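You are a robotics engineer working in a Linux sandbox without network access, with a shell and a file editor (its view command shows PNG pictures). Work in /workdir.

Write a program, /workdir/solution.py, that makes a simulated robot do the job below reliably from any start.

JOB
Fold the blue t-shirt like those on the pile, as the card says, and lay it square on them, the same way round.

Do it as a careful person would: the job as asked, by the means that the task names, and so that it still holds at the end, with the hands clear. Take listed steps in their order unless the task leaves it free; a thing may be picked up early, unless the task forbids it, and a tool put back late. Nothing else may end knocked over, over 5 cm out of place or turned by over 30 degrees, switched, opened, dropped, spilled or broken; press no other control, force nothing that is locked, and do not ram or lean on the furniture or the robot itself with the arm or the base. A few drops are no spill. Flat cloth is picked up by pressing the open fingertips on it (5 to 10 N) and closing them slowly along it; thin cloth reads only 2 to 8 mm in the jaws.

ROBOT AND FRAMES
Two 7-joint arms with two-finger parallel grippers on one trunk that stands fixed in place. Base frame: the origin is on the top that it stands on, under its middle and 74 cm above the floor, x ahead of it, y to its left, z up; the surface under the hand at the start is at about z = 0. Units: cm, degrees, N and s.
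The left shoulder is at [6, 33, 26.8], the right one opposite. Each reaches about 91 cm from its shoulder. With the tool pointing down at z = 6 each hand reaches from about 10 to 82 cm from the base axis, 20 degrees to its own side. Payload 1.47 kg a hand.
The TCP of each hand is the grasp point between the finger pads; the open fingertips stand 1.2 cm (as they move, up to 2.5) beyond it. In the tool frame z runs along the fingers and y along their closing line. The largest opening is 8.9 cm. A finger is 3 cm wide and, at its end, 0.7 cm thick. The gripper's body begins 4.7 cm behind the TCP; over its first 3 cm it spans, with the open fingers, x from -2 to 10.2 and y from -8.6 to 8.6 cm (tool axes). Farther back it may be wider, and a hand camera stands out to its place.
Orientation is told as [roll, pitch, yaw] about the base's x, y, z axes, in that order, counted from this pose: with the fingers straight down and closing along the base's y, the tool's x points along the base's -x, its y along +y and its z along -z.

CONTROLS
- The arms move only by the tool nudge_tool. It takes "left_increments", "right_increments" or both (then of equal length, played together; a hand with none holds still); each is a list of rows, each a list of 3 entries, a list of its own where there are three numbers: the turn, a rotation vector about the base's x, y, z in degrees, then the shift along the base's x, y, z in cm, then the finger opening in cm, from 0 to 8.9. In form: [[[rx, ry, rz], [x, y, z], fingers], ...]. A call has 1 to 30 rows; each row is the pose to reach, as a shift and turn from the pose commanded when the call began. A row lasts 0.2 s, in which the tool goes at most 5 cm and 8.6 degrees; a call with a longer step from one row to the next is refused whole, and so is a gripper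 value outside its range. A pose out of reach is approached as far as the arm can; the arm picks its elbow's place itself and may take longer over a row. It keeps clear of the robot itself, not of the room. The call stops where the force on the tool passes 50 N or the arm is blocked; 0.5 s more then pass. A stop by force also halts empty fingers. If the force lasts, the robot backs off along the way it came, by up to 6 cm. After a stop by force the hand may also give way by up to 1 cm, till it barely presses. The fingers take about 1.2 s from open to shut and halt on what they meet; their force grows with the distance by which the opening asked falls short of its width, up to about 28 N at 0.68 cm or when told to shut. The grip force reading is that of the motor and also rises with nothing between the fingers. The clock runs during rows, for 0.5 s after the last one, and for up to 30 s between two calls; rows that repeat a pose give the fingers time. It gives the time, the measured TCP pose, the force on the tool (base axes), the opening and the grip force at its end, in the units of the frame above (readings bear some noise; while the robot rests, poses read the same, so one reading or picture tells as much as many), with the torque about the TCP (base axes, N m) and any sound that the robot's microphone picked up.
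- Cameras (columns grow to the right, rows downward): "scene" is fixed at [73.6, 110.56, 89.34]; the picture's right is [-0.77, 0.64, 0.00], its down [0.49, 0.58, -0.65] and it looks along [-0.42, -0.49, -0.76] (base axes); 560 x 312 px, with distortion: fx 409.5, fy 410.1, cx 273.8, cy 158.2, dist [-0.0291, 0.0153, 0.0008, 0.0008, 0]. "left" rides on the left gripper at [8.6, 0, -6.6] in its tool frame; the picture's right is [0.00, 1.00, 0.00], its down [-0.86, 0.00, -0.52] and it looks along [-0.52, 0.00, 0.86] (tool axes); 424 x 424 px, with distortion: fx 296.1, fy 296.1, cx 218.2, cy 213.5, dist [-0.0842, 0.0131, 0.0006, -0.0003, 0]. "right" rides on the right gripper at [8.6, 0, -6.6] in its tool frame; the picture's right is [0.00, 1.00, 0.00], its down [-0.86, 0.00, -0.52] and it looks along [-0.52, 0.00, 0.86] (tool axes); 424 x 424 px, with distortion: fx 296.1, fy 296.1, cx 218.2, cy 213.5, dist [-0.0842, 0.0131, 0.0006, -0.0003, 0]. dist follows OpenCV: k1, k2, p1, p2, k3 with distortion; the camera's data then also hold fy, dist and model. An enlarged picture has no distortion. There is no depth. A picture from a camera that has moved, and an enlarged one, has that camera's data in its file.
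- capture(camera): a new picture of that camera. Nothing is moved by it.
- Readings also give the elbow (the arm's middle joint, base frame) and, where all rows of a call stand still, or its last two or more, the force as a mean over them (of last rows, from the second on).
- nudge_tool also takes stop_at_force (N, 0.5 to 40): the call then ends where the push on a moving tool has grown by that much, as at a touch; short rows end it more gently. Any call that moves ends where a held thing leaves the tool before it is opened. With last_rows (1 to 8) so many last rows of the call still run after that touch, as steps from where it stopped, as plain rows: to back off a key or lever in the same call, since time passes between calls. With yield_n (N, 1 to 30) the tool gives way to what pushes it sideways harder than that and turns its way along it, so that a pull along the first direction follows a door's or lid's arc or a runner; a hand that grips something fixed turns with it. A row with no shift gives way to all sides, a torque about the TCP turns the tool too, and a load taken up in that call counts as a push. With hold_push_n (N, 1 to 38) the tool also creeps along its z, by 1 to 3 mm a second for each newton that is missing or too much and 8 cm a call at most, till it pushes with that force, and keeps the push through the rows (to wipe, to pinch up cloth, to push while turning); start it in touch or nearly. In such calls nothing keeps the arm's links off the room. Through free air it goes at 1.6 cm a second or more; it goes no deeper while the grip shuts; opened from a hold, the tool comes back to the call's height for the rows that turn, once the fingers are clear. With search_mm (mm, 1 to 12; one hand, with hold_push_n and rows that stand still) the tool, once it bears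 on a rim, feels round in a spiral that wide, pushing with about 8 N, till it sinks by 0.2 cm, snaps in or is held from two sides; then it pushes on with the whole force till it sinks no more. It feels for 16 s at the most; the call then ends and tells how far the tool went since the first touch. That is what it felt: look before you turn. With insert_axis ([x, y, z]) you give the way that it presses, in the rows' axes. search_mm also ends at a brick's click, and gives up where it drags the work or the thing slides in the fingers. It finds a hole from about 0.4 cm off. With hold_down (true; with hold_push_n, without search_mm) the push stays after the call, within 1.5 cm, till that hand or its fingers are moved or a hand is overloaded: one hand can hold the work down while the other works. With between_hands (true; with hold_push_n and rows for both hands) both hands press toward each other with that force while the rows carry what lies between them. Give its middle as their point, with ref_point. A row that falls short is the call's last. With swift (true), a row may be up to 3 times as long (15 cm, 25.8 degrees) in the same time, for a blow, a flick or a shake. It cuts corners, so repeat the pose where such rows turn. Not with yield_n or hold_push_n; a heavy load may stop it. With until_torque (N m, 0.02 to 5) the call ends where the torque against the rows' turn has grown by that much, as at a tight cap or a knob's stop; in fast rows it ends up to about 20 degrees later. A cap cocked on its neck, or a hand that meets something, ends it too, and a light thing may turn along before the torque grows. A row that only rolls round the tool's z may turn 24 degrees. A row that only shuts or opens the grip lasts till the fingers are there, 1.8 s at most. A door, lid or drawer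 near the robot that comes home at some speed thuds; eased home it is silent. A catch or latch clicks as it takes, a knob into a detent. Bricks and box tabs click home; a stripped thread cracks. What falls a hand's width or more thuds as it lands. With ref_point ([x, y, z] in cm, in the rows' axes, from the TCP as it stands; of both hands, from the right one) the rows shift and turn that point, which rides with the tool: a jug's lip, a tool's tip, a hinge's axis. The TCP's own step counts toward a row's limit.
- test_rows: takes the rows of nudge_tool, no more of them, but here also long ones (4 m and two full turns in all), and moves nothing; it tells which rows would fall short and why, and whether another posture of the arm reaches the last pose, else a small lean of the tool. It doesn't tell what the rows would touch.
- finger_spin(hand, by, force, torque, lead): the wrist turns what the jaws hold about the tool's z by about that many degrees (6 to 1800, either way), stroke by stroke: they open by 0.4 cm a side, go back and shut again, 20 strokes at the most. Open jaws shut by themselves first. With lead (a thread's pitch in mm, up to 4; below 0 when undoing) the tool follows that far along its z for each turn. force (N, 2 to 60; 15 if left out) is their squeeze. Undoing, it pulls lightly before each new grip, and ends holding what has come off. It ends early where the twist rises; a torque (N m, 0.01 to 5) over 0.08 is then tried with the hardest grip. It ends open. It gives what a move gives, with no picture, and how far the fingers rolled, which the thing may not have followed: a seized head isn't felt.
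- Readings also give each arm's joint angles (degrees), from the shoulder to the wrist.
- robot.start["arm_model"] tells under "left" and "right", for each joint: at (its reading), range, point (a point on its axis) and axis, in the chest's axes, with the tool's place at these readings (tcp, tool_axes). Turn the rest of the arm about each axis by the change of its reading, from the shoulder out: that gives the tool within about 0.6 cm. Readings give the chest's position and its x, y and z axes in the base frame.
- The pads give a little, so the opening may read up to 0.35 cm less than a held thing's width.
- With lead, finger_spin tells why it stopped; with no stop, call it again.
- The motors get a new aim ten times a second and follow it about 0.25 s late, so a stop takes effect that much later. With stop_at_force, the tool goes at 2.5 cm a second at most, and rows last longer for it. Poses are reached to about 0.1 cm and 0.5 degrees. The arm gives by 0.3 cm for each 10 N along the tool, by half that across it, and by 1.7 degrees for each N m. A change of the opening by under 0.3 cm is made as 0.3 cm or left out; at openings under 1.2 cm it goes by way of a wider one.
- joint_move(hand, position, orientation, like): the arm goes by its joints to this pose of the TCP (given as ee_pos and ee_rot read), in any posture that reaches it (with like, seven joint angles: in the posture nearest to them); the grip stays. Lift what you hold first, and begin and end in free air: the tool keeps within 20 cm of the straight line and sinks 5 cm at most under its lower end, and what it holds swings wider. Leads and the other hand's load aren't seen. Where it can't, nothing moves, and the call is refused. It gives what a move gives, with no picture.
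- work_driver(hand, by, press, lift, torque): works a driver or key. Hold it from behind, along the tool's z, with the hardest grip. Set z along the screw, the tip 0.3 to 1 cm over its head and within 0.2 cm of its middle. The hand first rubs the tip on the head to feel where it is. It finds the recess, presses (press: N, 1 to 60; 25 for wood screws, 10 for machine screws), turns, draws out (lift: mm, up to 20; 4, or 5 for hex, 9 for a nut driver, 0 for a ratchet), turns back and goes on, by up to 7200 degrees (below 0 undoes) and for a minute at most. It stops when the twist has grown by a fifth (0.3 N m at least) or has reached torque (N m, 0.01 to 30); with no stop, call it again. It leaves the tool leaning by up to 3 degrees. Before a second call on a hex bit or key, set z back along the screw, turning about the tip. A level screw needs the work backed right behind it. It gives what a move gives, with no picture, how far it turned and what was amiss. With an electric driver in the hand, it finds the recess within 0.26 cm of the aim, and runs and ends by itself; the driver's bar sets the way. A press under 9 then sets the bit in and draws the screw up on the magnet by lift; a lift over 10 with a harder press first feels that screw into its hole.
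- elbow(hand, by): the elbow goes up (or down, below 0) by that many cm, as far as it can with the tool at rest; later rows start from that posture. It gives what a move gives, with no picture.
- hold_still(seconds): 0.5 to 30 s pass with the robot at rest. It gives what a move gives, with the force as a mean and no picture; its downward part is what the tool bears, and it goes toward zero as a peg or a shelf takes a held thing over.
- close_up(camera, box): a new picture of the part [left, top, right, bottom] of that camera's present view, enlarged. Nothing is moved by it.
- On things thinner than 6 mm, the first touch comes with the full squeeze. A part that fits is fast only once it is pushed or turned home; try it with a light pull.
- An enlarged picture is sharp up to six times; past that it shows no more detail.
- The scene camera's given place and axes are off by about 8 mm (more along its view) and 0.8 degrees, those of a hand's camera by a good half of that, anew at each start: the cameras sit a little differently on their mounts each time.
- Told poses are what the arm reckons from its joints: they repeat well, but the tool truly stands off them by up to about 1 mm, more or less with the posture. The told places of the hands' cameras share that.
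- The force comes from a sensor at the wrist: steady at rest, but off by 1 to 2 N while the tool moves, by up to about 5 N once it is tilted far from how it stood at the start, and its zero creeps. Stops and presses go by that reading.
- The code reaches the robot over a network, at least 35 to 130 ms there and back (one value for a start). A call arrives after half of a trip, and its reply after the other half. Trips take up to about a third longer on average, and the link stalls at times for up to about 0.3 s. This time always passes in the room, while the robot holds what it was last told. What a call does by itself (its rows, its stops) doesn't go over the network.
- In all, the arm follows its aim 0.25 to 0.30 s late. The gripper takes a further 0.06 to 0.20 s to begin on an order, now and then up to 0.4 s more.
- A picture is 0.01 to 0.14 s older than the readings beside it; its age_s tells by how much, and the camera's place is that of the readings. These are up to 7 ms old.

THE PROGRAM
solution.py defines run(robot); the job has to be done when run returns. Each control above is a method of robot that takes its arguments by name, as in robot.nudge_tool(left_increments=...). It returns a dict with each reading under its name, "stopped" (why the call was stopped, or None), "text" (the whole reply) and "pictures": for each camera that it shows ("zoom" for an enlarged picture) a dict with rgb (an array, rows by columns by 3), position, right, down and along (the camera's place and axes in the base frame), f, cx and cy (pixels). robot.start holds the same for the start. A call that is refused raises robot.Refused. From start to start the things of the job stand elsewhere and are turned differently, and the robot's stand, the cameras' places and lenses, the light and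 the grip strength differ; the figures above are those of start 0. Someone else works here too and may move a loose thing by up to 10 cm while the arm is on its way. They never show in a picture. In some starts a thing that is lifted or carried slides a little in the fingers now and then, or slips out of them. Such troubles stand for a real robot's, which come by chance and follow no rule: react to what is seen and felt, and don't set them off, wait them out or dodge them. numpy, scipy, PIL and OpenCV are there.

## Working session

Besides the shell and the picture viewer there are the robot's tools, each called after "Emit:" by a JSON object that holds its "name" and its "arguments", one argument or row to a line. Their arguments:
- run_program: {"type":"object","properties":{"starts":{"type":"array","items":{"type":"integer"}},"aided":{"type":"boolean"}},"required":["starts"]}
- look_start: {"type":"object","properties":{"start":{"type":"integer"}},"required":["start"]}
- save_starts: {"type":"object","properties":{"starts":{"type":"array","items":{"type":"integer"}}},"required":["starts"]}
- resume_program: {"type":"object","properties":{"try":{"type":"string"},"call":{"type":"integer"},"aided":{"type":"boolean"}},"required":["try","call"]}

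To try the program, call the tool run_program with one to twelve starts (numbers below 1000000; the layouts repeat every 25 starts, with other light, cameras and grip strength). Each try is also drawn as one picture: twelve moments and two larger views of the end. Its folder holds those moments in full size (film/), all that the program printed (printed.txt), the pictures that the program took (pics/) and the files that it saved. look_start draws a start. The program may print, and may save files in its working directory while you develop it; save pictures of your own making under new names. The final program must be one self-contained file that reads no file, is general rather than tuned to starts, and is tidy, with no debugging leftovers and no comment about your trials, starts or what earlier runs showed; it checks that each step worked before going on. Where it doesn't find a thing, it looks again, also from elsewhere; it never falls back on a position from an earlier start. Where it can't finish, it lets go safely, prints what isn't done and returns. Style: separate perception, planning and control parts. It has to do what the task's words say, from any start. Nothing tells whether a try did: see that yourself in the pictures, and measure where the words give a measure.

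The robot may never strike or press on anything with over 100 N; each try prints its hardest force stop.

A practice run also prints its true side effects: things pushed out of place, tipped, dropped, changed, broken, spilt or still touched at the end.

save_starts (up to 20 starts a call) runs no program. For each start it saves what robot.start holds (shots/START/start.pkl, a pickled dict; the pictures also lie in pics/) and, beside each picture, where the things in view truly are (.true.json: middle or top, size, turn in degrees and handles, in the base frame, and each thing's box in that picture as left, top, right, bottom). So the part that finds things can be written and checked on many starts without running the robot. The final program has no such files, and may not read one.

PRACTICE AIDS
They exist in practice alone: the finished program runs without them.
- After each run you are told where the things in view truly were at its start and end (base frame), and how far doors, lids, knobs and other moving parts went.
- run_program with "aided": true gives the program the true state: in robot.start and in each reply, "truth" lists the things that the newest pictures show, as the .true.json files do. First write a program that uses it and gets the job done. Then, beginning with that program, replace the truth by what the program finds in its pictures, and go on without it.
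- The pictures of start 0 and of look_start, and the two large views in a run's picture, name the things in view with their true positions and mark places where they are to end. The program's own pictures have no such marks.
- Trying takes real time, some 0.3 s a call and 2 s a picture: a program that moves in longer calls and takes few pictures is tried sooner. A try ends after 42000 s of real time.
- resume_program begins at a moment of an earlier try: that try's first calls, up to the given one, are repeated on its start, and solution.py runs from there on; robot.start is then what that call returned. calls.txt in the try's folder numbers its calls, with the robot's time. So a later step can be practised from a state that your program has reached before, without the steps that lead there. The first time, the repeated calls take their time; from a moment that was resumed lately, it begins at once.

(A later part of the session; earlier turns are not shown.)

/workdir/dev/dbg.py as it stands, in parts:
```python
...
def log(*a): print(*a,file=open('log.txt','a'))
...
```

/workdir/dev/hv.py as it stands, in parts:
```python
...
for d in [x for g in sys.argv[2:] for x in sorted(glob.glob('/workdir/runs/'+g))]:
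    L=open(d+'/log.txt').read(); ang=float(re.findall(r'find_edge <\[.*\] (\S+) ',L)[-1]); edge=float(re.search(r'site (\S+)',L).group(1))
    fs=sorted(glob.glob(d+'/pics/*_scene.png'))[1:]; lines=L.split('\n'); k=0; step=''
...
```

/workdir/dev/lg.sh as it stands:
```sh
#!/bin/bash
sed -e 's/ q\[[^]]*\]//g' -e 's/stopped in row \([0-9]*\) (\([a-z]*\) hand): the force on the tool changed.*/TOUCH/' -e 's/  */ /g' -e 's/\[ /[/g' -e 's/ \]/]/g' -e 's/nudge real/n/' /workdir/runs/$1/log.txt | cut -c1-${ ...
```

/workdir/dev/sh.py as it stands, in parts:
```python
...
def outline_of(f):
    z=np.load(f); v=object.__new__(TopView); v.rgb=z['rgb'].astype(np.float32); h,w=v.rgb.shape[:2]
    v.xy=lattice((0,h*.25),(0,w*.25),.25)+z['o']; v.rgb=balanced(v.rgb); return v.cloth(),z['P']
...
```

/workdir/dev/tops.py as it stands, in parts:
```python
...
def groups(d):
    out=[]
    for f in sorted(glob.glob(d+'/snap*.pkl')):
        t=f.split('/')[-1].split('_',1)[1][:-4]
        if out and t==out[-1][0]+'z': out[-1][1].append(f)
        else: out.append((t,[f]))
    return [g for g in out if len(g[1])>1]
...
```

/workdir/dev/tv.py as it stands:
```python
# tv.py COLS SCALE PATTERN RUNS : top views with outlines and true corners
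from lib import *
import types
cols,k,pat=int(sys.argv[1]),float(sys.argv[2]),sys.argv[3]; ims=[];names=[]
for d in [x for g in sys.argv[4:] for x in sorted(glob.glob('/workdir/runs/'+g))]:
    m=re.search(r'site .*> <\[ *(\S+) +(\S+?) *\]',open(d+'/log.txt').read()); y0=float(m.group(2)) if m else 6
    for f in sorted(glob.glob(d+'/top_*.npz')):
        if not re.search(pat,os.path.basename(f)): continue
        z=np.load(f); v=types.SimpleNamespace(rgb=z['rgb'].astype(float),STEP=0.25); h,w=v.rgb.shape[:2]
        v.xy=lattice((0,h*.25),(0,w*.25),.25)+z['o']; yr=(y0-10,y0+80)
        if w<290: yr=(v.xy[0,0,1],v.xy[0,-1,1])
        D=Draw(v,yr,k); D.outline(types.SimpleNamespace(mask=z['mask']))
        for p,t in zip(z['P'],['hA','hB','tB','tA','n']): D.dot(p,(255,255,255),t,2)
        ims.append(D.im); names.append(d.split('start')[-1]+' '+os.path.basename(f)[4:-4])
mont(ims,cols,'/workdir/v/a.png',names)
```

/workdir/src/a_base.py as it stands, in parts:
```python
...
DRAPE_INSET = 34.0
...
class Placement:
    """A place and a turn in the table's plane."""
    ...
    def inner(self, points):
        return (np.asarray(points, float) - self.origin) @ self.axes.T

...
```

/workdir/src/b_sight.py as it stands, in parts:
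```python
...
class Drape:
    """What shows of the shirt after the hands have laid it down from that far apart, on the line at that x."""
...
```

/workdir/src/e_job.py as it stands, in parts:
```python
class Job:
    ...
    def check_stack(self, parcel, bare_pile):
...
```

View /workdir/v/c.png

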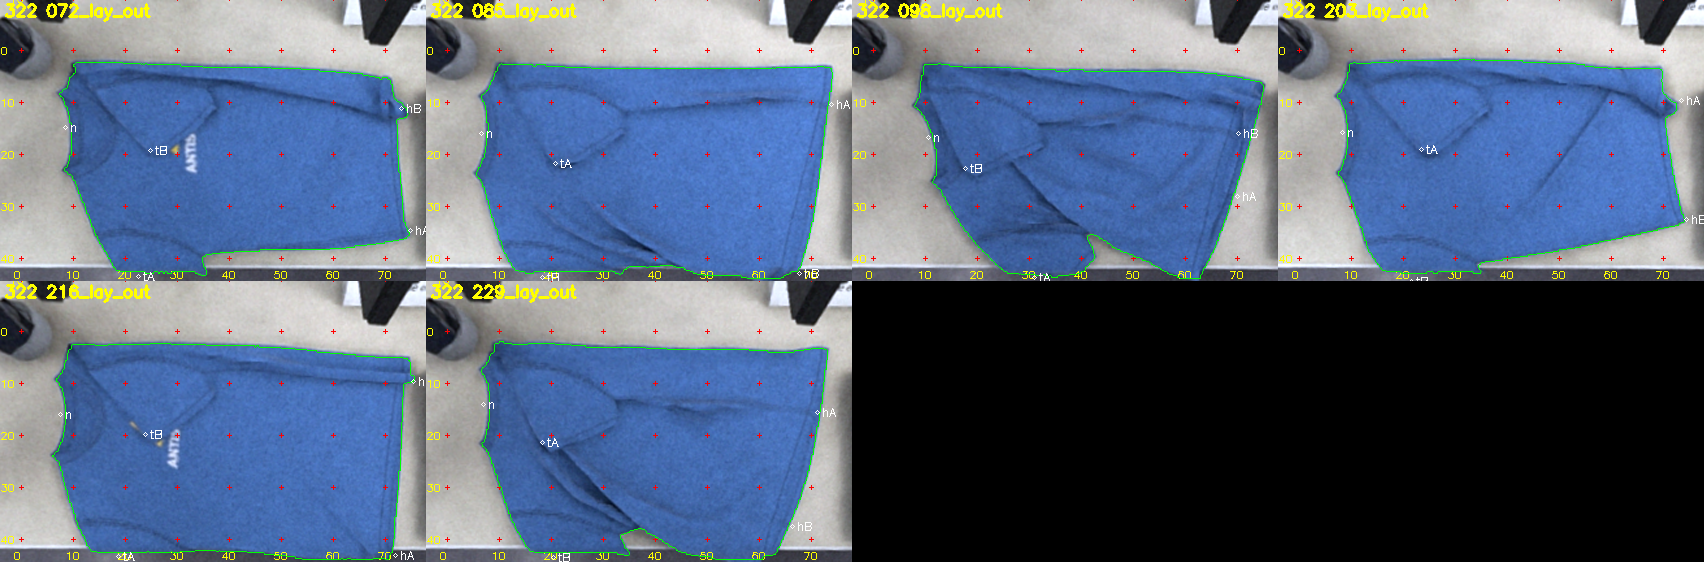

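View /workdir/v/a.png

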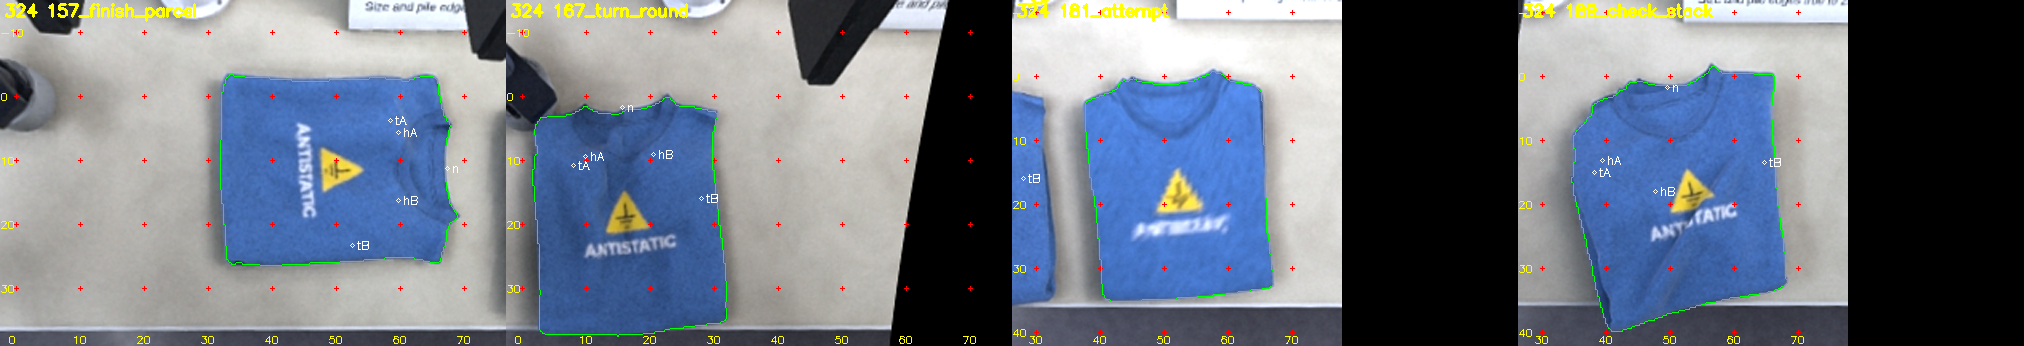

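```bash
cd /workdir; dev/lg.sh 040_start324 220 | awk '/= turn_round/{print} />> stack/{f=1} f{print} /check_stack Tr/{exit}'; for d in runs/03[4-6]* runs/040*; do dev/lg.sh $(basename $d) 250 | awk -v d=$(basename $d) '/= turn_round/{p=$0} />> stack/{f=1; printf "%s %s :", d, p} f&&/\| l .*\| r /{n=split($0,a," o"); split(a[2],b," "); split(a[3],c," "); if(b[1]<2)printf " %s/%s", b[1],c[1]} /= placed_on/{printf " %s",$0} /edge_miss/{printf " %s",$0} /!! check_stack/{printf " FAIL"} />> (tidy_up|attempt)/{if(f)print ""; f=0}'; done
```

```text
 = turn_round <[18.8 16.3] 3.4 [36.6 29.6]>
>> stack (<[18.8 16.3] 3.4 [36.6 29.6]>)
>> pinch (l:Aim([10.5 27.7 0.8] y3) r:Aim([33.8 29.8 0.8] y3) l:0.7 r:0.5)
#182 n 81 t=514.9 | l [10.4 27.7 3.] F[0.1 0.1 -0.1] o4.52 | r [33.7 29.9 3.] F[-0.6 0.5 -0.2] o4.48 
#183 n 53 t=517.1 | l [10.7 27.7 0.5] F[-0.6 -0.1 3.] o4.56 TOUCH
#184 n 61 t=519.2 | r [33.7 29.9 0.5] F[-0.9 0.4 3.2] o4.48 TOUCH
#185 n 246 t=525.1 | l [10.9 27.6 0.8] F[0.7 -1.8 9.2] o0.72 | r [33.7 30. 0.8] F[-0.6 -0.7 8.7] o0.68 
#186 n 170 t=530.7 | l [8. 62.8 5.7] F[0.5 0.2 -0.2] o0.68 | r [31.1 64.6 5.8] F[-0.9 -1.7 3.1] o0.6 
#187 n 47 t=532.7 | l [8.2 64.2 18.] F[-0.1 0.1 -0.1] o2.48 | r [31. 66.4 18.] F[0.1 -0.3 0.6] o2.52 
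>> check_stack (<[18.8 16.3] 3.4 [36.6 29.6]> )
#188 n 4 t=538.6 | l [16.6 52.3 52.] F[-0.1 0.1 -0.6] o8.84 | r [58.5 -15.2 35.] F[-0.6 0.3 -0.1] o8.88 
#189 pic left TRUTH [13. 39.4 5.2] [17.9 47.6 5.2] [13.4 64.7 4.7] [14.9 38.1 4.9] [1.7 49.5 4.2] C [9.1 34.] [39.1 40.3] [32.5 67.6] [-0.3 66.1] open 0.32 top 8.7 
 = placed_on <[18.5 50.2] 13.2 >
 = edge_miss 4.3
!! check_stack Trouble('the shirt does not lie square on the pile')
034_start51  = turn_round <[23.2 8.2] 1.5 [37. 29.4]> : 0.84/0.8 0.76/0.72  = placed_on <[21.9 44.8] 7.0 >
034_start53  = turn_round <[23.7 8.] -1.3 [36.7 29.2]> : 1.03/0.65 0.91/0.53  = placed_on <[23.3 45.3] 4.7 >
034_start60  = turn_round <[22.4 9.2] 0.2 [36. 29.1]> : 0.76/0.76 0.73/0.63  = placed_on <[22. 44.1] 0.4 >
034_start63  = turn_round <[18.5 16.7] 2.0 [35.5 29.]> : 0.85/0.63 0.67/0.41  = placed_on <[17.1 52.3] 2.9 >
034_start72  = turn_round <[22.7 8.4] 2.9 [35.7 28.2]> : 0.81/0.71 0.71/0.68  = placed_on <[20. 44.9] 7.3 >
034_start75  = turn_round <[41.7 -19.6] -0.3 [36.5 28.5]> : 0.92/0.84 0.84/0.68  = placed_on <[42.7 16.3] -2.9 >
035_start52  = turn_round <[22.9 9.3] -0.8 [37.5 28.8]> : 0.59/0.84 1.05/0.73  = placed_on <[22.5 46.2] 6.2 >035_start54  = turn_round <[19.3 15.6] 1.3 [36.2 28.1]> :035_start59  = turn_round <[19.4 16.4] -1.2 [36.6 28.3]> : 0.71/0.68 0.68/0.59  = placed_on <[19.9 53.1] -1.9 >
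035_start64  = turn_round <[18.9 16.1] 2.6 [36.1 29.2]> :035_start67  = turn_round <[18.3 16.7] 5.4 [36.5 29.1]> : 0.77/0.73 0.73/0.59  = placed_on <[14.6 52.1] 12.2 >
035_start90  = turn_round <[33.7 -19.8] 2.0 [35. 28.8]> : 0.91/0.83 0.88/0.77  = placed_on <[32.2 15.7] -2.0 >
036_start200  = turn_round <[42. -19.7] 1.0 [36.2 29.2]> : 0.86/0.79 0.86/0.68  = placed_on <[41.2 16.5] 4.3 >
036_start201  = turn_round <[22.7 8.4] -2.3 [35.8 29.1]> : 0.79/0.48 0.76/0.53  = placed_on <[23.4 44.9] 3.8 >
036_start203  = turn_round <[23.5 8.6] 1.6 [35. 27.8]> : 0.72/0.81 0.69/0.72  = placed_on <[22.8 43.8] 13.9 > FAIL
036_start205  = turn_round <[23.7 7.1] 0.8 [36.4 29.3]> : 0.76/0.79 0.65/0.68  = placed_on <[22.9 42.9] 2.8 >
036_start206  = turn_round <[19.5 15.7] -3.4 [35.1 30.7]> : 0.65/0.43 0.79/0.32 0.76/0.4  = placed_on <[21. 50.7] -6.5 > FAIL
036_start208  = turn_round <[22.1 7.6] 7.9 [35.2 28.8]> : 0.71/0.8 0.67/0.67  = placed_on <[16.3 43.7] 12.2 >
036_start210  = turn_round <[23.2 8.7] -0.2 [35.9 29.1]> : 0.65/0.79 1.12/0.68  = placed_on <[23.2 46.1] 1.9 >
036_start211  = turn_round <[34.3 -19.8] 0.2 [35.6 27.6]> : 0.75/1.04 0.72/0.96  = placed_on <[34.5 16.8] 0.3 >
036_start213  = turn_round <[19.3 14.8] 7.1 [36.3 29.1]> : 0.59/0.73 0.81/0.59  = placed_on <[15. 50.8] 10.3 >
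036_start216  = turn_round <[22.2 9.2] 0.2 [36.3 28.]> : 1.16/0.76 1.06/0.69  = placed_on <[21.6 46.7] 1.3 > FAIL
036_start218  = turn_round <[23.5 8.9] 0.5 [36.8 28.2]> : 0.75/0.75 0.68/0.65  = placed_on <[21.7 45.9] 7.9 >
036_start219  = turn_round <[18.2 17.5] 2.0 [34.8 30.4]> : 0.93/0.8 0.8/0.67  = placed_on <[16.7 53.8] 4.9 >
040_start304  = turn_round <[18.9 16.9] 2.2 [36. 28.1]> : 0.72/0.75 0.67/0.67  = placed_on <[16.9 53.3] 11.7 >  = edge_miss 0.8
040_start309  = turn_round <[18.6 17.7] -3.3 [35.7 29.]> : 0.88/0.75 0.82/0.65  = placed_on <[20.7 53.4] -4.5 >  = edge_miss 0.6
040_start315  = turn_round <[34.3 -20.1] -4.4 [35.5 28.4]> : 1.04/0.7 1.0/0.7  = placed_on <[36.7 16.] -3.6 >  = edge_miss 1.5
040_start317  = turn_round <[14.6 19.5] 1.1 [34.6 29.6]> : 0.67/0.8 0.53/0.71  = placed_on <[13.5 55.9] 3.3 >  = edge_miss 1.8
040_start320  = turn_round <[22.6 8.] 2.2 [34.6 28.6]> : 0.77/0.8 0.67/0.64  = placed_on <[21.5 42.9] 7.9 >  = edge_miss 1.6
040_start324  = turn_round <[18.8 16.3] 3.4 [36.6 29.6]> : 0.72/0.68 0.68/0.6  = placed_on <[18.5 50.2] 13.2 >  = edge_miss 4.3 FAIL
```

```bash
cd /workdir; for d in runs/03[5-6]* runs/040*; do dev/lg.sh $(basename $d) 250 | awk -v d=$(basename $d) 'BEGIN{printf "%s:", d} />> turn_over/{f=1; printf " [%s", $NF} f&&/>> spread/{printf " %s",$3} f&&/= spread/{printf " %s",$3} /= turn_over/{f=0; printf "]"} /!! turn_over/{f=0; printf " FAIL]"} /= open_out/{printf " OK"} END{print ""}'; done
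```

```text
035_start111: [6.5) (60.0) 63.2] [0.0) (60.0) 63.4] [6.5) (54.5) 63.1] [0.0) (56.5) 63.1]
035_start25:
035_start52: [6.5) (59.8) 63.7] [0.0) (59.2) 62.5] OK
035_start54: [6.5) (58.5) 63.4] [0.0) (60.3) 62.5] OK
035_start57: [0.0) (59.0) 62.7] OK
035_start59: [0.0) (58.9) 63.3] OK
035_start62: [6.5) (59.5) 63.5] [0.0) (61.1) 64.2] OK
035_start64: [0.0) (59.1) 62.5] OK
035_start67: [0.0) (58.6) 61.9] OK
035_start70: [6.5) (58.6) 64.2] [0.0) (60.4) 65.0] OK
035_start90: [0.0) (57.5) 62.4] OK
035_start98: [0.0) (59.3) 62.8] OK
036_start200: [0.0) (58.3) 62.5] OK
036_start201: [0.0) (57.8) 62.5] OK
036_start203: [0.0) (57.5) 61.1] [6.5) (54.1) 60.9] [0.0) (55.0) 61.2] OK [0.0) (57.9) 61.6] OK
036_start205: [0.0) (57.7) 60.9] OK
036_start206: [0.0) (59.0) 64.0] [6.5) (57.2) 64.1] [0.0) (55.1) 61.7] OK
036_start208: [0.0) (58.2) 63.5] OK
036_start210: [0.0) (58.5) FAIL] [0.0) (57.4) 60.7] OK [0.0) (57.6) 61.9] OK
036_start211: [0.0) (58.0) 61.9] OK
036_start213: [6.5) (59.3) 63.0] [0.0) (58.9) 61.5] OK
036_start216: [0.0) (57.2) 62.5] OK [6.5) (59.8) 64.0] [0.0) (60.6) 63.0] OK
036_start218: [0.0) (58.7) 62.1] OK
036_start219: [0.0) (59.1) 62.7] OK
040_start302: [0.0) (58.8) 62.9] OK [0.0) (58.6) 62.2] OK
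040_start304: [0.0) (57.5) 61.9] OK
040_start307: [0.0) (58.2) 62.6] OK [6.5) (58.8) 62.7] [0.0) (60.6) 62.6] OK
040_start309: [0.0) (56.6) 59.9] OK
040_start312: [0.0) (58.4) 61.8] OK [0.0) (57.3) 61.9] [6.5)
040_start314: [0.0) (57.0) 62.1] OK
040_start315: [0.0) (58.7) 62.9] OK
040_start317: [0.0) (58.4) 62.0] OK [0.0) (58.8) 62.6] OK
040_start320: [0.0) (56.5) 62.6] OK
040_start322: [0.0) (57.0) 62.0] [6.5) (56.6) 66.3 FAIL] [6.5) (58.9) 63.3] [0.0) (59.2) 62.8 FAIL]
040_start323: [0.0) (57.4) 62.0] OK
040_start324: [6.5) (59.4) 62.2] [0.0) (60.7) 63.1] OK
```

```bash
cd /workdir/dev; cat > /tmp/y3.py <<'E'
from sh import *
def vecs(s): return np.array([[float(x) for x in t.split()] for t in re.findall(r'\[([^]]*)\]',s)])
for d in sorted(glob.glob('/workdir/runs/03[1-5]*')+glob.glob('/workdir/runs/040*')):
    if not os.path.exists(d+'/log.txt'): continue
    T=open(d+'/log.txt').read()
    for m in re.finditer(r'>> stack \(<\[ *(\S+) +(\S+?) *\] (\S+) \[ *(\S+) +(\S+?) *\]',T):
        x,y,a,l,w=map(float,m.groups()); p=Placement([x,y],a)
        tr=re.findall(r'TRUTH(.*?) C ',T[:m.start()])
        if not tr: continue
        P=p.inner(vecs(tr[-1])[:,:2])+[l/2,0]
        blk=T[m.end():]
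        g=[ln for ln in blk.split('\n') if re.search(r'\| l .* o[01]\.\d+ .*\| r ',ln)][:1]
        if not g: continue
        L=p.inner(vecs(g[0].split('| l')[1].split('F')[0])[0,:2])+[l/2,0]; o=re.findall(r' o([\d.]+)',g[0])
        t2=re.search(r'>> check_stack.*?TRUTH(.*?) C ',blk,re.S)
        if not t2: continue
        Q=vecs(t2.group(1))[:,:2]@p.axes.T; Q=Q-Q[4]+P[4]
        print(d[-12:],l,w,'L',L.round(1),o,'hems',P[0].round(1),P[1].round(1),'tips',P[2].round(0),P[3].round(0),'hem moved',(Q-P)[:2].mean(0).round(1))
E
PYTHONPATH=.:$PYTHONPATH python /tmp/y3.py
```

```text
/034_start51 37.0 29.4 L [11.8 12.4] ['0.84', '0.8'] hems [ 9.2 -4.9] [9.5 9.6] tips [15.  5.] [12.  5.] hem moved [-1.2  0.9]
/034_start53 36.7 29.2 L [11.3 12.1] ['1.03', '0.65'] hems [ 9.6 -2.6] [9.5 6.4] tips [17.  9.] [11.  4.] hem moved [-0.8  0.5]
/034_start60 36.0 29.1 L [ 9.8 11.8] ['0.76', '0.76'] hems [ 8.2 -6.9] [8.7 3. ] tips [17. 13.] [ 9. -8.] hem moved [-0.5 -0.7]
/034_start63 35.5 29.0 L [ 8.8 11.7] ['0.85', '0.63'] hems [ 5.9 -6.8] [6.5 4.6] tips [13.  1.] [13.  3.] hem moved [-0.2 -1.1]
/034_start72 35.7 28.2 L [ 9.3 11.7] ['0.81', '0.71'] hems [ 7.1 -7.3] [7.9 7.1] tips [15.  8.] [11. -9.] hem moved [-0.1 -0.3]
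/034_start75 36.5 28.5 L [10.7 11.9] ['0.92', '0.84'] hems [ 8.6 -4.3] [10.1  5.8] tips [11.  3.] [13.  4.] hem moved [-0.9 -1.1]
/035_start52 37.5 28.8 L [12.9 12. ] ['0.59', '0.84'] hems [11.1 -5.6] [9.6 8.5] tips [14.  8.] [13.  3.] hem moved [-1.   1.1]
/035_start59 36.6 28.3 L [11.1 11.9] ['0.71', '0.68'] hems [ 7.5 -6.2] [8.5 2.9] tips [18.  5.] [11.  3.] hem moved [-0.2 -0.6]
/035_start67 36.5 29.1 L [10.8 11.9] ['0.77', '0.73'] hems [ 9.4 -6.2] [9.9 3. ] tips [12.  9.] [10. -9.] hem moved [-0.1 -0.2]
/035_start90 35.0 28.8 L [ 7.7 11.7] ['0.91', '0.83'] hems [ 5.4 -6.3] [7.1 7.8] tips [16. 10.] [11.  0.] hem moved [-0.1 -0.9]
040_start304 36.0 28.1 L [ 9.7 11.6] ['0.72', '0.75'] hems [ 8.1 -6.2] [8.6 7.9] tips [14.  4.] [16. -5.] hem moved [0.  0.2]
040_start309 35.7 29.0 L [ 9.3 12.1] ['0.88', '0.75'] hems [ 6.4 -7.4] [7.7 4.1] tips [15.  5.] [13.  4.] hem moved [-0.3 -0.3]
040_start315 35.5 28.4 L [ 8.9 11.8] ['1.04', '0.7'] hems [ 6.3 -5.1] [6.8 6.1] tips [19. 12.] [ 9. -2.] hem moved [ 0.1 -0. ]
040_start317 34.6 29.6 L [ 7.  12.2] ['0.67', '0.8'] hems [ 5.1 -7.6] [4.8 4.1] tips [14.  8.] [12.  3.] hem moved [-0.4 -0.6]
040_start320 34.6 28.6 L [ 7.  12.1] ['0.77', '0.8'] hems [ 5.5 -7.4] [6.4 6. ] tips [16. 10.] [ 9. -2.] hem moved [ 0.2 -1.5]
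040_start324 36.6 29.6 L [11.1 11.7] ['0.72', '0.68'] hems [ 8.5 -5.9] [8.9 4.8] tips [16. 12.] [10. -8.] hem moved [ 6.  -5.9]
```

```bash
cd /workdir; python dev/tv.py 7 1.1 'check_stack' '034*' '035*' '036*' '040*'; python - <<'E'
from PIL import Image; print(Image.open('/workdir/v/a.png').size)
E
```

```text
(1603, 952)
```

View /workdir/v/a.png

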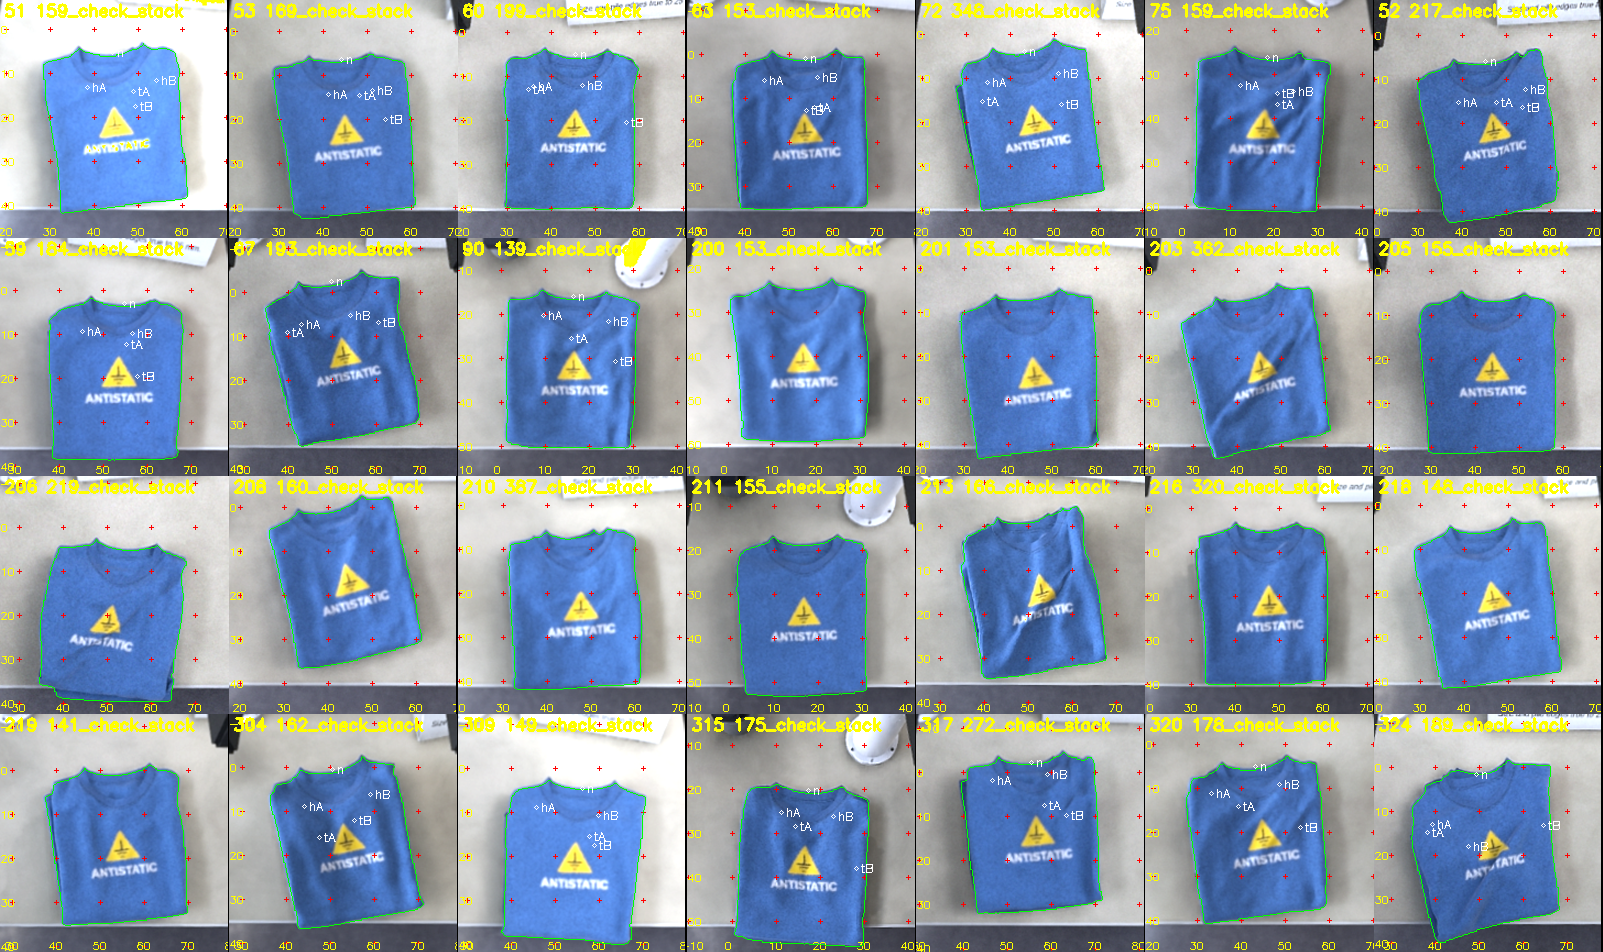

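```bash
cd /workdir/dev; cat > /tmp/y4.py <<'E'
from sh import *
N=['hA','hB','tB','tA','n']
def near(P,xy,lim=7):
    d=np.linalg.norm(P[:,:2]-xy,axis=1); i=d.argmin(); return f'{N[i]}{d[i]:.0f}'
rows=[]
for d in sorted(glob.glob('/workdir/runs/035*')+glob.glob('/workdir/runs/034*')+glob.glob('/workdir/runs/040*')):
    T=open(d+'/log.txt').read(); edge=float(re.search(r'site (\S+)',T).group(1))
    for m in re.finditer(r'>> drape \((\S+) (\S+)\).*?#(\d+) pic right',T,re.S):
        f=d+'/top_%03d_drape.npz'%int(m.group(3))
        if not os.path.exists(f): continue
        span,slack=float(m.group(1)),float(m.group(2))
        try: o,P=outline_of(f)
        except Trouble: continue
        if not len(P): continue
        tips=[np.array([[float(x) for x in t.split()] for t in re.findall(r'\| [lr] \[([^]]*)\]',l)]) for l in m.group(0).split('\n') if len(re.findall(r'\| [lr] ',l))==2]
        if not tips: continue
        L,R=tips[-1][:,:2]; dr=Drape(o,edge-DRAPE_INSET,99)
        print(d[-12:].replace('_start','/').split('/')[-1],m.group(3),f'span {span:.0f} sl {slack:.0f} r {dr.reach:.0f} D {dr.reach+slack:.0f} at {(dr.lowest.origin[1]-R[1])/span:.2f} w{dr.lowest.width:.0f}','R',near(P,R),'L',near(P,L),'low',near(P,dr.lowest.origin),'HEM'*bool(dr.hem),'LS'*bool(dr.left_sleeve),'RS'*bool(dr.right_sleeve))
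E
PYTHONPATH=.:$PYTHONPATH python /tmp/y4.py > /tmp/dr.txt; wc -l /tmp/dr.txt; grep -v -E 'R t.[0-5] L t.[0-5] low h.[0-3] HEM|R t.[0-5] L h.[0-4] low t.[0-3]  LS' /tmp/dr.txt
```

```text
261 /tmp/dr.txt
51 65 span 71 sl 29 r 22 D 52 at 0.71 w101 R tA8 L hB4 low tB3  LS 
58 59 span 76 sl 32 r 26 D 58 at 0.30 w120 R hB2 L tA1 low tB2   RS
58 119 span 76 sl 32 r 14 D 46 at 0.69 w113 R tB5 L hA1 low hB1   
58 131 span 67 sl 37 r 14 D 52 at 0.88 w114 R n2 L hB0 low hA1   
58 143 span 76 sl 37 r 9 D 46 at 0.70 w97 R n4 L hA0 low hB1   
58 159 span 58 sl 37 r 14 D 51 at 0.73 w106 R n6 L hA3 low hB6   
58 179 span 61 sl 32 r 22 D 54 at 0.39 w124 R hB6 L n4 low tB2   RS
58 192 span 61 sl 37 r 19 D 56 at 0.35 w113 R tB3 L tA6 low hB0   RS
58 202 span 61 sl 37 r 10 D 47 at -0.01 w108 R hB8 L tA4 low hB1   
58 211 span 61 sl 37 r 8 D 45 at -0.02 w102 R hB6 L tA4 low hB2   
60 79 span 67 sl 32 r 16 D 48 at 0.21 w112 R n0 L hB6 low tA2   
60 89 span 69 sl 37 r 18 D 54 at 0.72 w116 R tA1 L hB6 low tB3  LS 
60 113 span 77 sl 29 r 26 D 55 at 0.67 w109 R tA6 L hB1 low tB2  LS 
65 63 span 58 sl 32 r 22 D 54 at 0.63 w104 R tB5 L tA2 low hA3  LS 
65 83 span 72 sl 32 r 9 D 41 at 0.34 w106 R hA1 L n3 low hB1   
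65 96 span 50 sl 37 r 9 D 46 at -0.19 w89 R hB2 L n2 low hB10   
65 115 span 68 sl 32 r 15 D 47 at 0.25 w102 R hA2 L n2 low hB15   
65 125 span 63 sl 37 r 14 D 51 at 0.76 w116 R hB3 L n6 low tA2   
65 137 span 68 sl 37 r 20 D 56 at 0.31 w119 R hB5 L tA2 low tB2   RS
65 250 span 45 sl 32 r 10 D 42 at 0.10 w151 R n4 L hA13 low tA7   
71 82 span 71 sl 29 r 20 D 50 at 0.57 w114 R tA2 L hB1 low tB2   
71 110 span 74 sl 29 r 18 D 47 at 0.59 w111 R tA3 L hB1 low tB2   
71 135 span 66 sl 29 r 19 D 48 at 0.54 w126 R tA3 L hB1 low tB2   
71 151 span 57 sl 37 r 20 D 56 at 0.62 w103 R tA3 L tB2 low hB0  LS 
71 196 span 70 sl 32 r 12 D 44 at 0.49 w112 R hB1 L n4 low tB2   
71 211 span 54 sl 37 r 35 D 72 at 0.47 w139 R hB2 L tB1 low tA8   
71 240 span 47 sl 32 r 10 D 42 at 0.38 w106 R tA9 L tB5 low hA1   
72 68 span 72 sl 32 r 18 D 50 at 0.28 w115 R hB5 L tA2 low tB2   RS
72 169 span 67 sl 32 r 20 D 52 at 0.74 w99 R n3 L hB7 low hA18   
72 180 span 65 sl 37 r 9 D 46 at 0.30 w137 R n2 L hA3 low tA4   
72 193 span 47 sl 37 r 10 D 47 at 0.07 w139 R tB4 L hA1 low tA3   
73 61 span 67 sl 32 r 9 D 41 at 0.12 w123 R hB3 L n3 low hA10   
73 71 span 62 sl 37 r 9 D 46 at 0.21 w140 R hB1 L n3 low hA9   
73 84 span 50 sl 37 r 7 D 44 at -0.15 w120 R hA7 L n3 low hA8   
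73 104 span 63 sl 32 r 10 D 42 at 0.12 w135 R hB7 L tA2 low hB11   
73 117 span 58 sl 37 r 12 D 49 at 0.75 w125 R hA9 L tA2 low tB2   
73 236 span 66 sl 32 r 10 D 42 at 0.29 w123 R n0 L hA3 low tB3   
81 149 span 56 sl 32 r 9 D 41 at 0.17 w118 R n8 L hA3 low n5   
81 169 span 68 sl 32 r 8 D 40 at 0.44 w101 R n2 L hA2 low tA6   
86 58 span 58 sl 32 r 8 D 40 at -0.00 w118 R n6 L hA4 low tB2   
86 79 span 64 sl 32 r 10 D 42 at 0.61 w106 R tB0 L tA2 low hB0   
86 94 span 57 sl 37 r 34 D 72 at 0.53 w67 R tB1 L hB2 low tA13   
86 114 span 53 sl 32 r 33 D 65 at 0.69 w100 R tA4 L tB6 low hB0 HEM LS 
86 126 span 47 sl 29 r 35 D 64 at 0.10 w84 R hA2 L hB1 low tA1 HEM  
86 151 span 50 sl 32 r 10 D 42 at 0.10 w108 R tA11 L hB9 low tA0   
86 226 span 47 sl 32 r 15 D 47 at 0.08 w103 R n5 L hB1 low tA2   
86 247 span 59 sl 32 r 32 D 64 at 0.75 w108 R tA5 L hA7 low tB3  LS 
111 68 span 78 sl 29 r 25 D 54 at 0.68 w108 R tA6 L hB1 low tB3  LS 
111 90 span 72 sl 32 r 12 D 44 at 0.46 w114 R n6 L hB0 low tB2   
111 215 span 57 sl 32 r 27 D 59 at 0.33 w105 R hA9 L tB2 low tA2   RS
25 83 span 67 sl 32 r 16 D 48 at 0.74 w108 R n4 L hB3 low hA0   
25 112 span 73 sl 32 r 15 D 47 at 0.45 w108 R hA3 L tB5 low tA1   RS
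25 122 span 56 sl 37 r 23 D 60 at 0.16 w106 R tA3 L tB2 low hA2   RS
25 143 span 64 sl 32 r 10 D 42 at 0.41 w103 R hA1 L n8 low hB3   
25 152 span 61 sl 12 r 33 D 45 at 0.47 w127 R hA3 L tB5 low tA2  LS RS
25 162 span 50 sl 37 r 22 D 59 at 0.24 w109 R tA4 L tB7 low hA0   
25 182 span 69 sl 32 r 11 D 43 at 0.39 w123 R hA1 L tB3 low tA2   
25 203 span 53 sl 32 r 20 D 52 at 0.11 w133 R tA2 L tB7 low hA0   
52 58 span 42 sl 32 r 14 D 46 at 0.47 w118 R n6 L hB1 low tB2   
52 90 span 63 sl 37 r 22 D 59 at 0.85 w113 R tB6 L tA2 low hA1 HEM LS 
54 48 span 43 sl 32 r 26 D 58 at -0.11 w105 R hA7 L tA2 low tB3   RS
54 68 span 64 sl 32 r 9 D 41 at 0.86 w120 R tB1 L tA4 low hB10   
54 79 span 64 sl 12 r 18 D 30 at 0.86 w111 R tB3 L hA3 low hB16  LS 
54 91 span 61 sl 37 r 12 D 50 at 0.43 w113 R tB3 L tA5 low hB0   
54 111 span 67 sl 32 r 26 D 58 at 0.26 w114 R hB1 L tA2 low tB2   RS
57 89 span 72 sl 32 r 12 D 44 at 0.74 w102 R n2 L hB1 low hA1   
57 118 span 73 sl 32 r 18 D 50 at 0.35 w113 R hA1 L tB1 low tA3   RS
57 128 span 65 sl 37 r 23 D 60 at 0.19 w104 R tA7 L tB1 low hA0 HEM  
59 89 span 70 sl 29 r 22 D 51 at 0.73 w104 R tA3 L hB3 low tB4  LS 
62 50 span 54 sl 32 r 10 D 42 at 0.22 w108 R tB9 L hA2 low n3   
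62 61 span 53 sl 12 r 32 D 44 at 0.50 w105 R tB6 L hA8 low hB7   RS
62 81 span 69 sl 32 r 22 D 54 at 0.26 w117 R hB5 L tA2 low tB2   RS
62 91 span 70 sl 37 r 19 D 56 at 0.16 w111 R tB6 L tA2 low hB1 HEM  RS
62 220 span 41 sl 32 r 14 D 46 at 0.19 w105 R tB3 L n9 low hA1   
64 80 span 71 sl 32 r 12 D 44 at 0.66 w113 R tA3 L hB1 low hA0   
64 113 span 42 sl 32 r 22 D 54 at -0.17 w101 R hB5 L tB1 low tA2   RS
67 42 span 67 sl 32 r 12 D 44 at 0.11 w105 R hA4 L tB1 low tA2   
67 62 span 68 sl 32 r 10 D 42 at 0.94 w88 R tA3 L hB6 low tB4   
67 73 span 68 sl 12 r 30 D 42 at 0.90 w101 R tA7 L hB4 low tB4  LS 
67 99 span 75 sl 29 r 24 D 53 at 0.64 w100 R tA2 L hB1 low tB4  LS 
70 46 span 55 sl 32 r 22 D 54 at 0.78 w113 R tB7 L tA3 low hA2 HEM  
70 66 span 70 sl 32 r 14 D 46 at 0.28 w108 R hA2 L n5 low hB3   
70 86 span 67 sl 32 r 12 D 44 at 0.51 w115 R hB2 L n4 low tB1   
70 110 span 43 sl 32 r 23 D 55 at 0.60 w108 R tB5 L tA6 low hA10   
70 130 span 55 sl 32 r 26 D 58 at 0.78 w102 R hA4 L tA4 low tB1   
98 42 span 53 sl 32 r 10 D 42 at 0.83 w108 R tB2 L hB7 low hB6   
98 51 span 66 sl 12 r 35 D 47 at 0.75 w114 R n7 L hA8 low hB15   
98 80 span 58 sl 32 r 11 D 43 at 0.82 w101 R n4 L hA3 low hA14   
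98 100 span 62 sl 32 r 17 D 49 at 0.26 w119 R hA8 L tB2 low tA4   
98 121 span 55 sl 32 r 24 D 56 at 0.24 w118 R tA4 L tB9 low hA2 HEM  RS
98 141 span 74 sl 32 r 20 D 52 at 0.28 w113 R hA2 L tB2 low tA2   RS
302 57 span 66 sl 32 r 29 D 61 at 0.75 w114 R tA0 L hB6 low tB4  LS 
302 80 span 75 sl 29 r 24 D 54 at 0.69 w104 R tA3 L hB2 low tB4  LS 
302 207 span 66 sl 32 r 23 D 55 at 0.15 w107 R n3 L hB1 low tA3   
302 226 span 71 sl 32 r 14 D 46 at 0.84 w112 R tA1 L hB1 low tB5  LS 
302 252 span 74 sl 29 r 24 D 52 at 0.67 w112 R tA4 L hB2 low tB4  LS 
304 47 span 68 sl 32 r 23 D 55 at 0.69 w120 R tA6 L hB1 low tB3  LS 
304 230 span 66 sl 32 r 10 D 42 at 0.36 w130 R hB5 L tA1 low hA3   
304 239 span 68 sl 12 r 30 D 42 at 0.41 w100 R hB5 L tA1 low hA0   
304 259 span 74 sl 32 r 12 D 44 at 0.34 w101 R hA2 L n6 low hB1   
304 280 span 71 sl 32 r 14 D 46 at 0.24 w104 R hB1 L tA4 low hA1   
304 300 span 66 sl 32 r 17 D 49 at 0.28 w109 R hA2 L n1 low hB2   
304 320 span 70 sl 32 r 14 D 46 at 0.23 w100 R hB1 L n2 low hA2   
307 163 span 64 sl 32 r 12 D 44 at 0.68 w104 R tA2 L hB0 low hA2   
307 207 span 67 sl 32 r 10 D 42 at 0.71 w110 R tA2 L hB2 low hA3   
307 216 span 68 sl 12 r 35 D 47 at 0.76 w128 R n5 L hB2 low hA3  LS 
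307 228 span 61 sl 37 r 14 D 51 at 0.88 w101 R n3 L hA0 low hB5   
307 257 span 67 sl 32 r 23 D 55 at 0.25 w115 R hB7 L tA0 low tB2   RS
309 203 span 63 sl 32 r 17 D 49 at 0.45 w120 R hA6 L n3 low tA2   
309 235 span 66 sl 37 r 22 D 59 at 0.83 w113 R tA7 L tB3 low hB1 HEM LS 
309 248 span 77 sl 29 r 22 D 52 at 0.66 w121 R tA6 L hB1 low tB3  LS 
312 167 span 52 sl 32 r 18 D 50 at 1.02 w133 R tA8 L hA1 low hB2   
312 222 span 64 sl 32 r 11 D 43 at 0.30 w105 R hB3 L tA4 low hA0   
312 232 span 67 sl 12 r 30 D 42 at 0.25 w105 R hB2 L n10 low hA1 HEM  RS
312 244 span 67 sl 29 r 4 D 33 at 0.92 w111 R hB2 L tA2 low tA5   
312 255 span 69 sl 12 r 25 D 37 at 0.44 w102 R hB1 L tA2 low hA2   
312 275 span 75 sl 32 r 26 D 58 at 0.31 w114 R hA1 L tB1 low tA2   RS
314 71 span 63 sl 32 r 17 D 49 at 0.43 w101 R hB5 L tA1 low hA2   
314 95 span 70 sl 32 r 15 D 47 at 0.26 w107 R hA2 L n1 low hB5   
314 115 span 74 sl 32 r 13 D 45 at 0.27 w105 R hB2 L n3 low hA6   
314 136 span 68 sl 32 r 14 D 46 at 0.21 w106 R hA2 L n2 low hB6   
314 156 span 63 sl 32 r 18 D 50 at 0.14 w115 R hB2 L n2 low hA7   RS
314 166 span 71 sl 37 r 8 D 45 at 0.01 w95 R hA4 L n3 low hA5   
314 175 span 71 sl 12 r 32 D 44 at 0.36 w98 R hA4 L n2 low hB9   
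314 196 span 72 sl 32 r 15 D 47 at 0.30 w107 R hB9 L n3 low hA12   
314 216 span 72 sl 32 r 31 D 63 at 0.36 w110 R hA3 L tB2 low tA2   RS
315 221 span 60 sl 32 r 17 D 49 at 0.81 w107 R n3 L hB1 low hA2   
315 232 span 70 sl 37 r 14 D 51 at 0.81 w100 R n1 L hA0 low hB1   
315 261 span 70 sl 32 r 18 D 50 at 0.26 w105 R hB3 L tA2 low hA1   
315 282 span 70 sl 32 r 11 D 43 at 0.55 w121 R hA2 L n7 low tA2   
315 291 span 69 sl 12 r 34 D 46 at 0.54 w117 R hA1 L n6 low tA2   RS
315 301 span 48 sl 37 r 22 D 59 at 0.97 w102 R tA3 L tB8 low hB3 HEM  
315 321 span 74 sl 32 r 19 D 51 at 0.30 w109 R hB3 L n2 low hA6   
317 162 span 75 sl 32 r 23 D 55 at 0.30 w108 R hA3 L tB3 low tA2   RS
317 325 span 73 sl 32 r 18 D 50 at 0.30 w111 R hA1 L tB3 low hB2   
320 222 span 60 sl 32 r 17 D 49 at 0.80 w108 R n3 L hB2 low hA1  LS 
320 234 span 64 sl 37 r 14 D 51 at 0.87 w106 R n3 L hA0 low hB2   
320 263 span 71 sl 32 r 21 D 53 at 0.26 w115 R hB3 L tA2 low tB2   RS
322 129 span 70 sl 32 r 9 D 41 at 0.17 w123 R n7 L hA1 low tB2   
322 139 span 69 sl 12 r 28 D 40 at 0.51 w127 R n6 L hA1 low tA2  LS 
322 152 span 50 sl 37 r 32 D 68 at 0.04 w102 R tB6 L tA2 low hB0 HEM  
322 171 span 68 sl 32 r 23 D 55 at 0.31 w120 R hB4 L tA3 low tB3   RS
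322 181 span 63 sl 37 r 19 D 56 at 0.21 w115 R tB6 L tA3 low hB0 HEM  
322 261 span 62 sl 32 r 28 D 60 at 0.11 w124 R n2 L hA1 low tB2   
322 292 span 58 sl 37 r 23 D 60 at 0.85 w102 R tB7 L tA1 low hA1 HEM LS 
322 305 span 72 sl 29 r 19 D 48 at 0.58 w120 R tB2 L hA2 low tA2   
323 47 span 73 sl 32 r 21 D 53 at 0.72 w119 R tA2 L hB1 low tB4  LS 
323 174 span 61 sl 32 r 8 D 40 at 0.69 w150 R tA5 L hA7 low tB12   
323 183 span 65 sl 12 r 15 D 27 at 0.84 w144 R tA5 L hB2 low hA1  LS 
323 195 span 60 sl 37 r 11 D 48 at 0.15 w125 R tA2 L hB3 low tA11   
323 215 span 62 sl 32 r 13 D 45 at 0.48 w120 R n3 L hB4 low tB3   
323 236 span 73 sl 32 r 11 D 43 at 0.78 w117 R tB5 L hA1 low tA3   
323 265 span 61 sl 32 r 11 D 43 at 0.52 w106 R tA1 L tB2 low hA1   
323 274 span 63 sl 12 r 32 D 44 at 0.51 w109 R tA3 L hB12 low hA1   RS
323 284 span 49 sl 37 r 16 D 53 at 0.33 w116 R hA2 L hB12 low tA2   
323 305 span 59 sl 32 r 7 D 39 at 0.08 w131 R tA2 L tB7 low tA6   
323 315 span 60 sl 12 r 27 D 39 at 0.60 w126 R tA3 L hB12 low hA1   
324 62 span 64 sl 32 r 26 D 58 at 0.22 w117 R hB4 L tA1 low tB2   RS
324 242 span 68 sl 32 r 12 D 44 at 0.25 w122 R n6 L hA10 low tB8   
324 262 span 60 sl 32 r 13 D 45 at 0.66 w113 R tB5 L hA3 low tA3   
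324 283 span 68 sl 32 r 25 D 57 at 0.71 w94 R tA2 L hB4 low tB4  LS 
324 295 span 74 sl 37 r 21 D 58 at 0.18 w109 R tA3 L tB2 low hA1   RS
324 305 span 73 sl 37 r 18 D 55 at 0.25 w124 R hA2 L tB3 low tA2   RS
```

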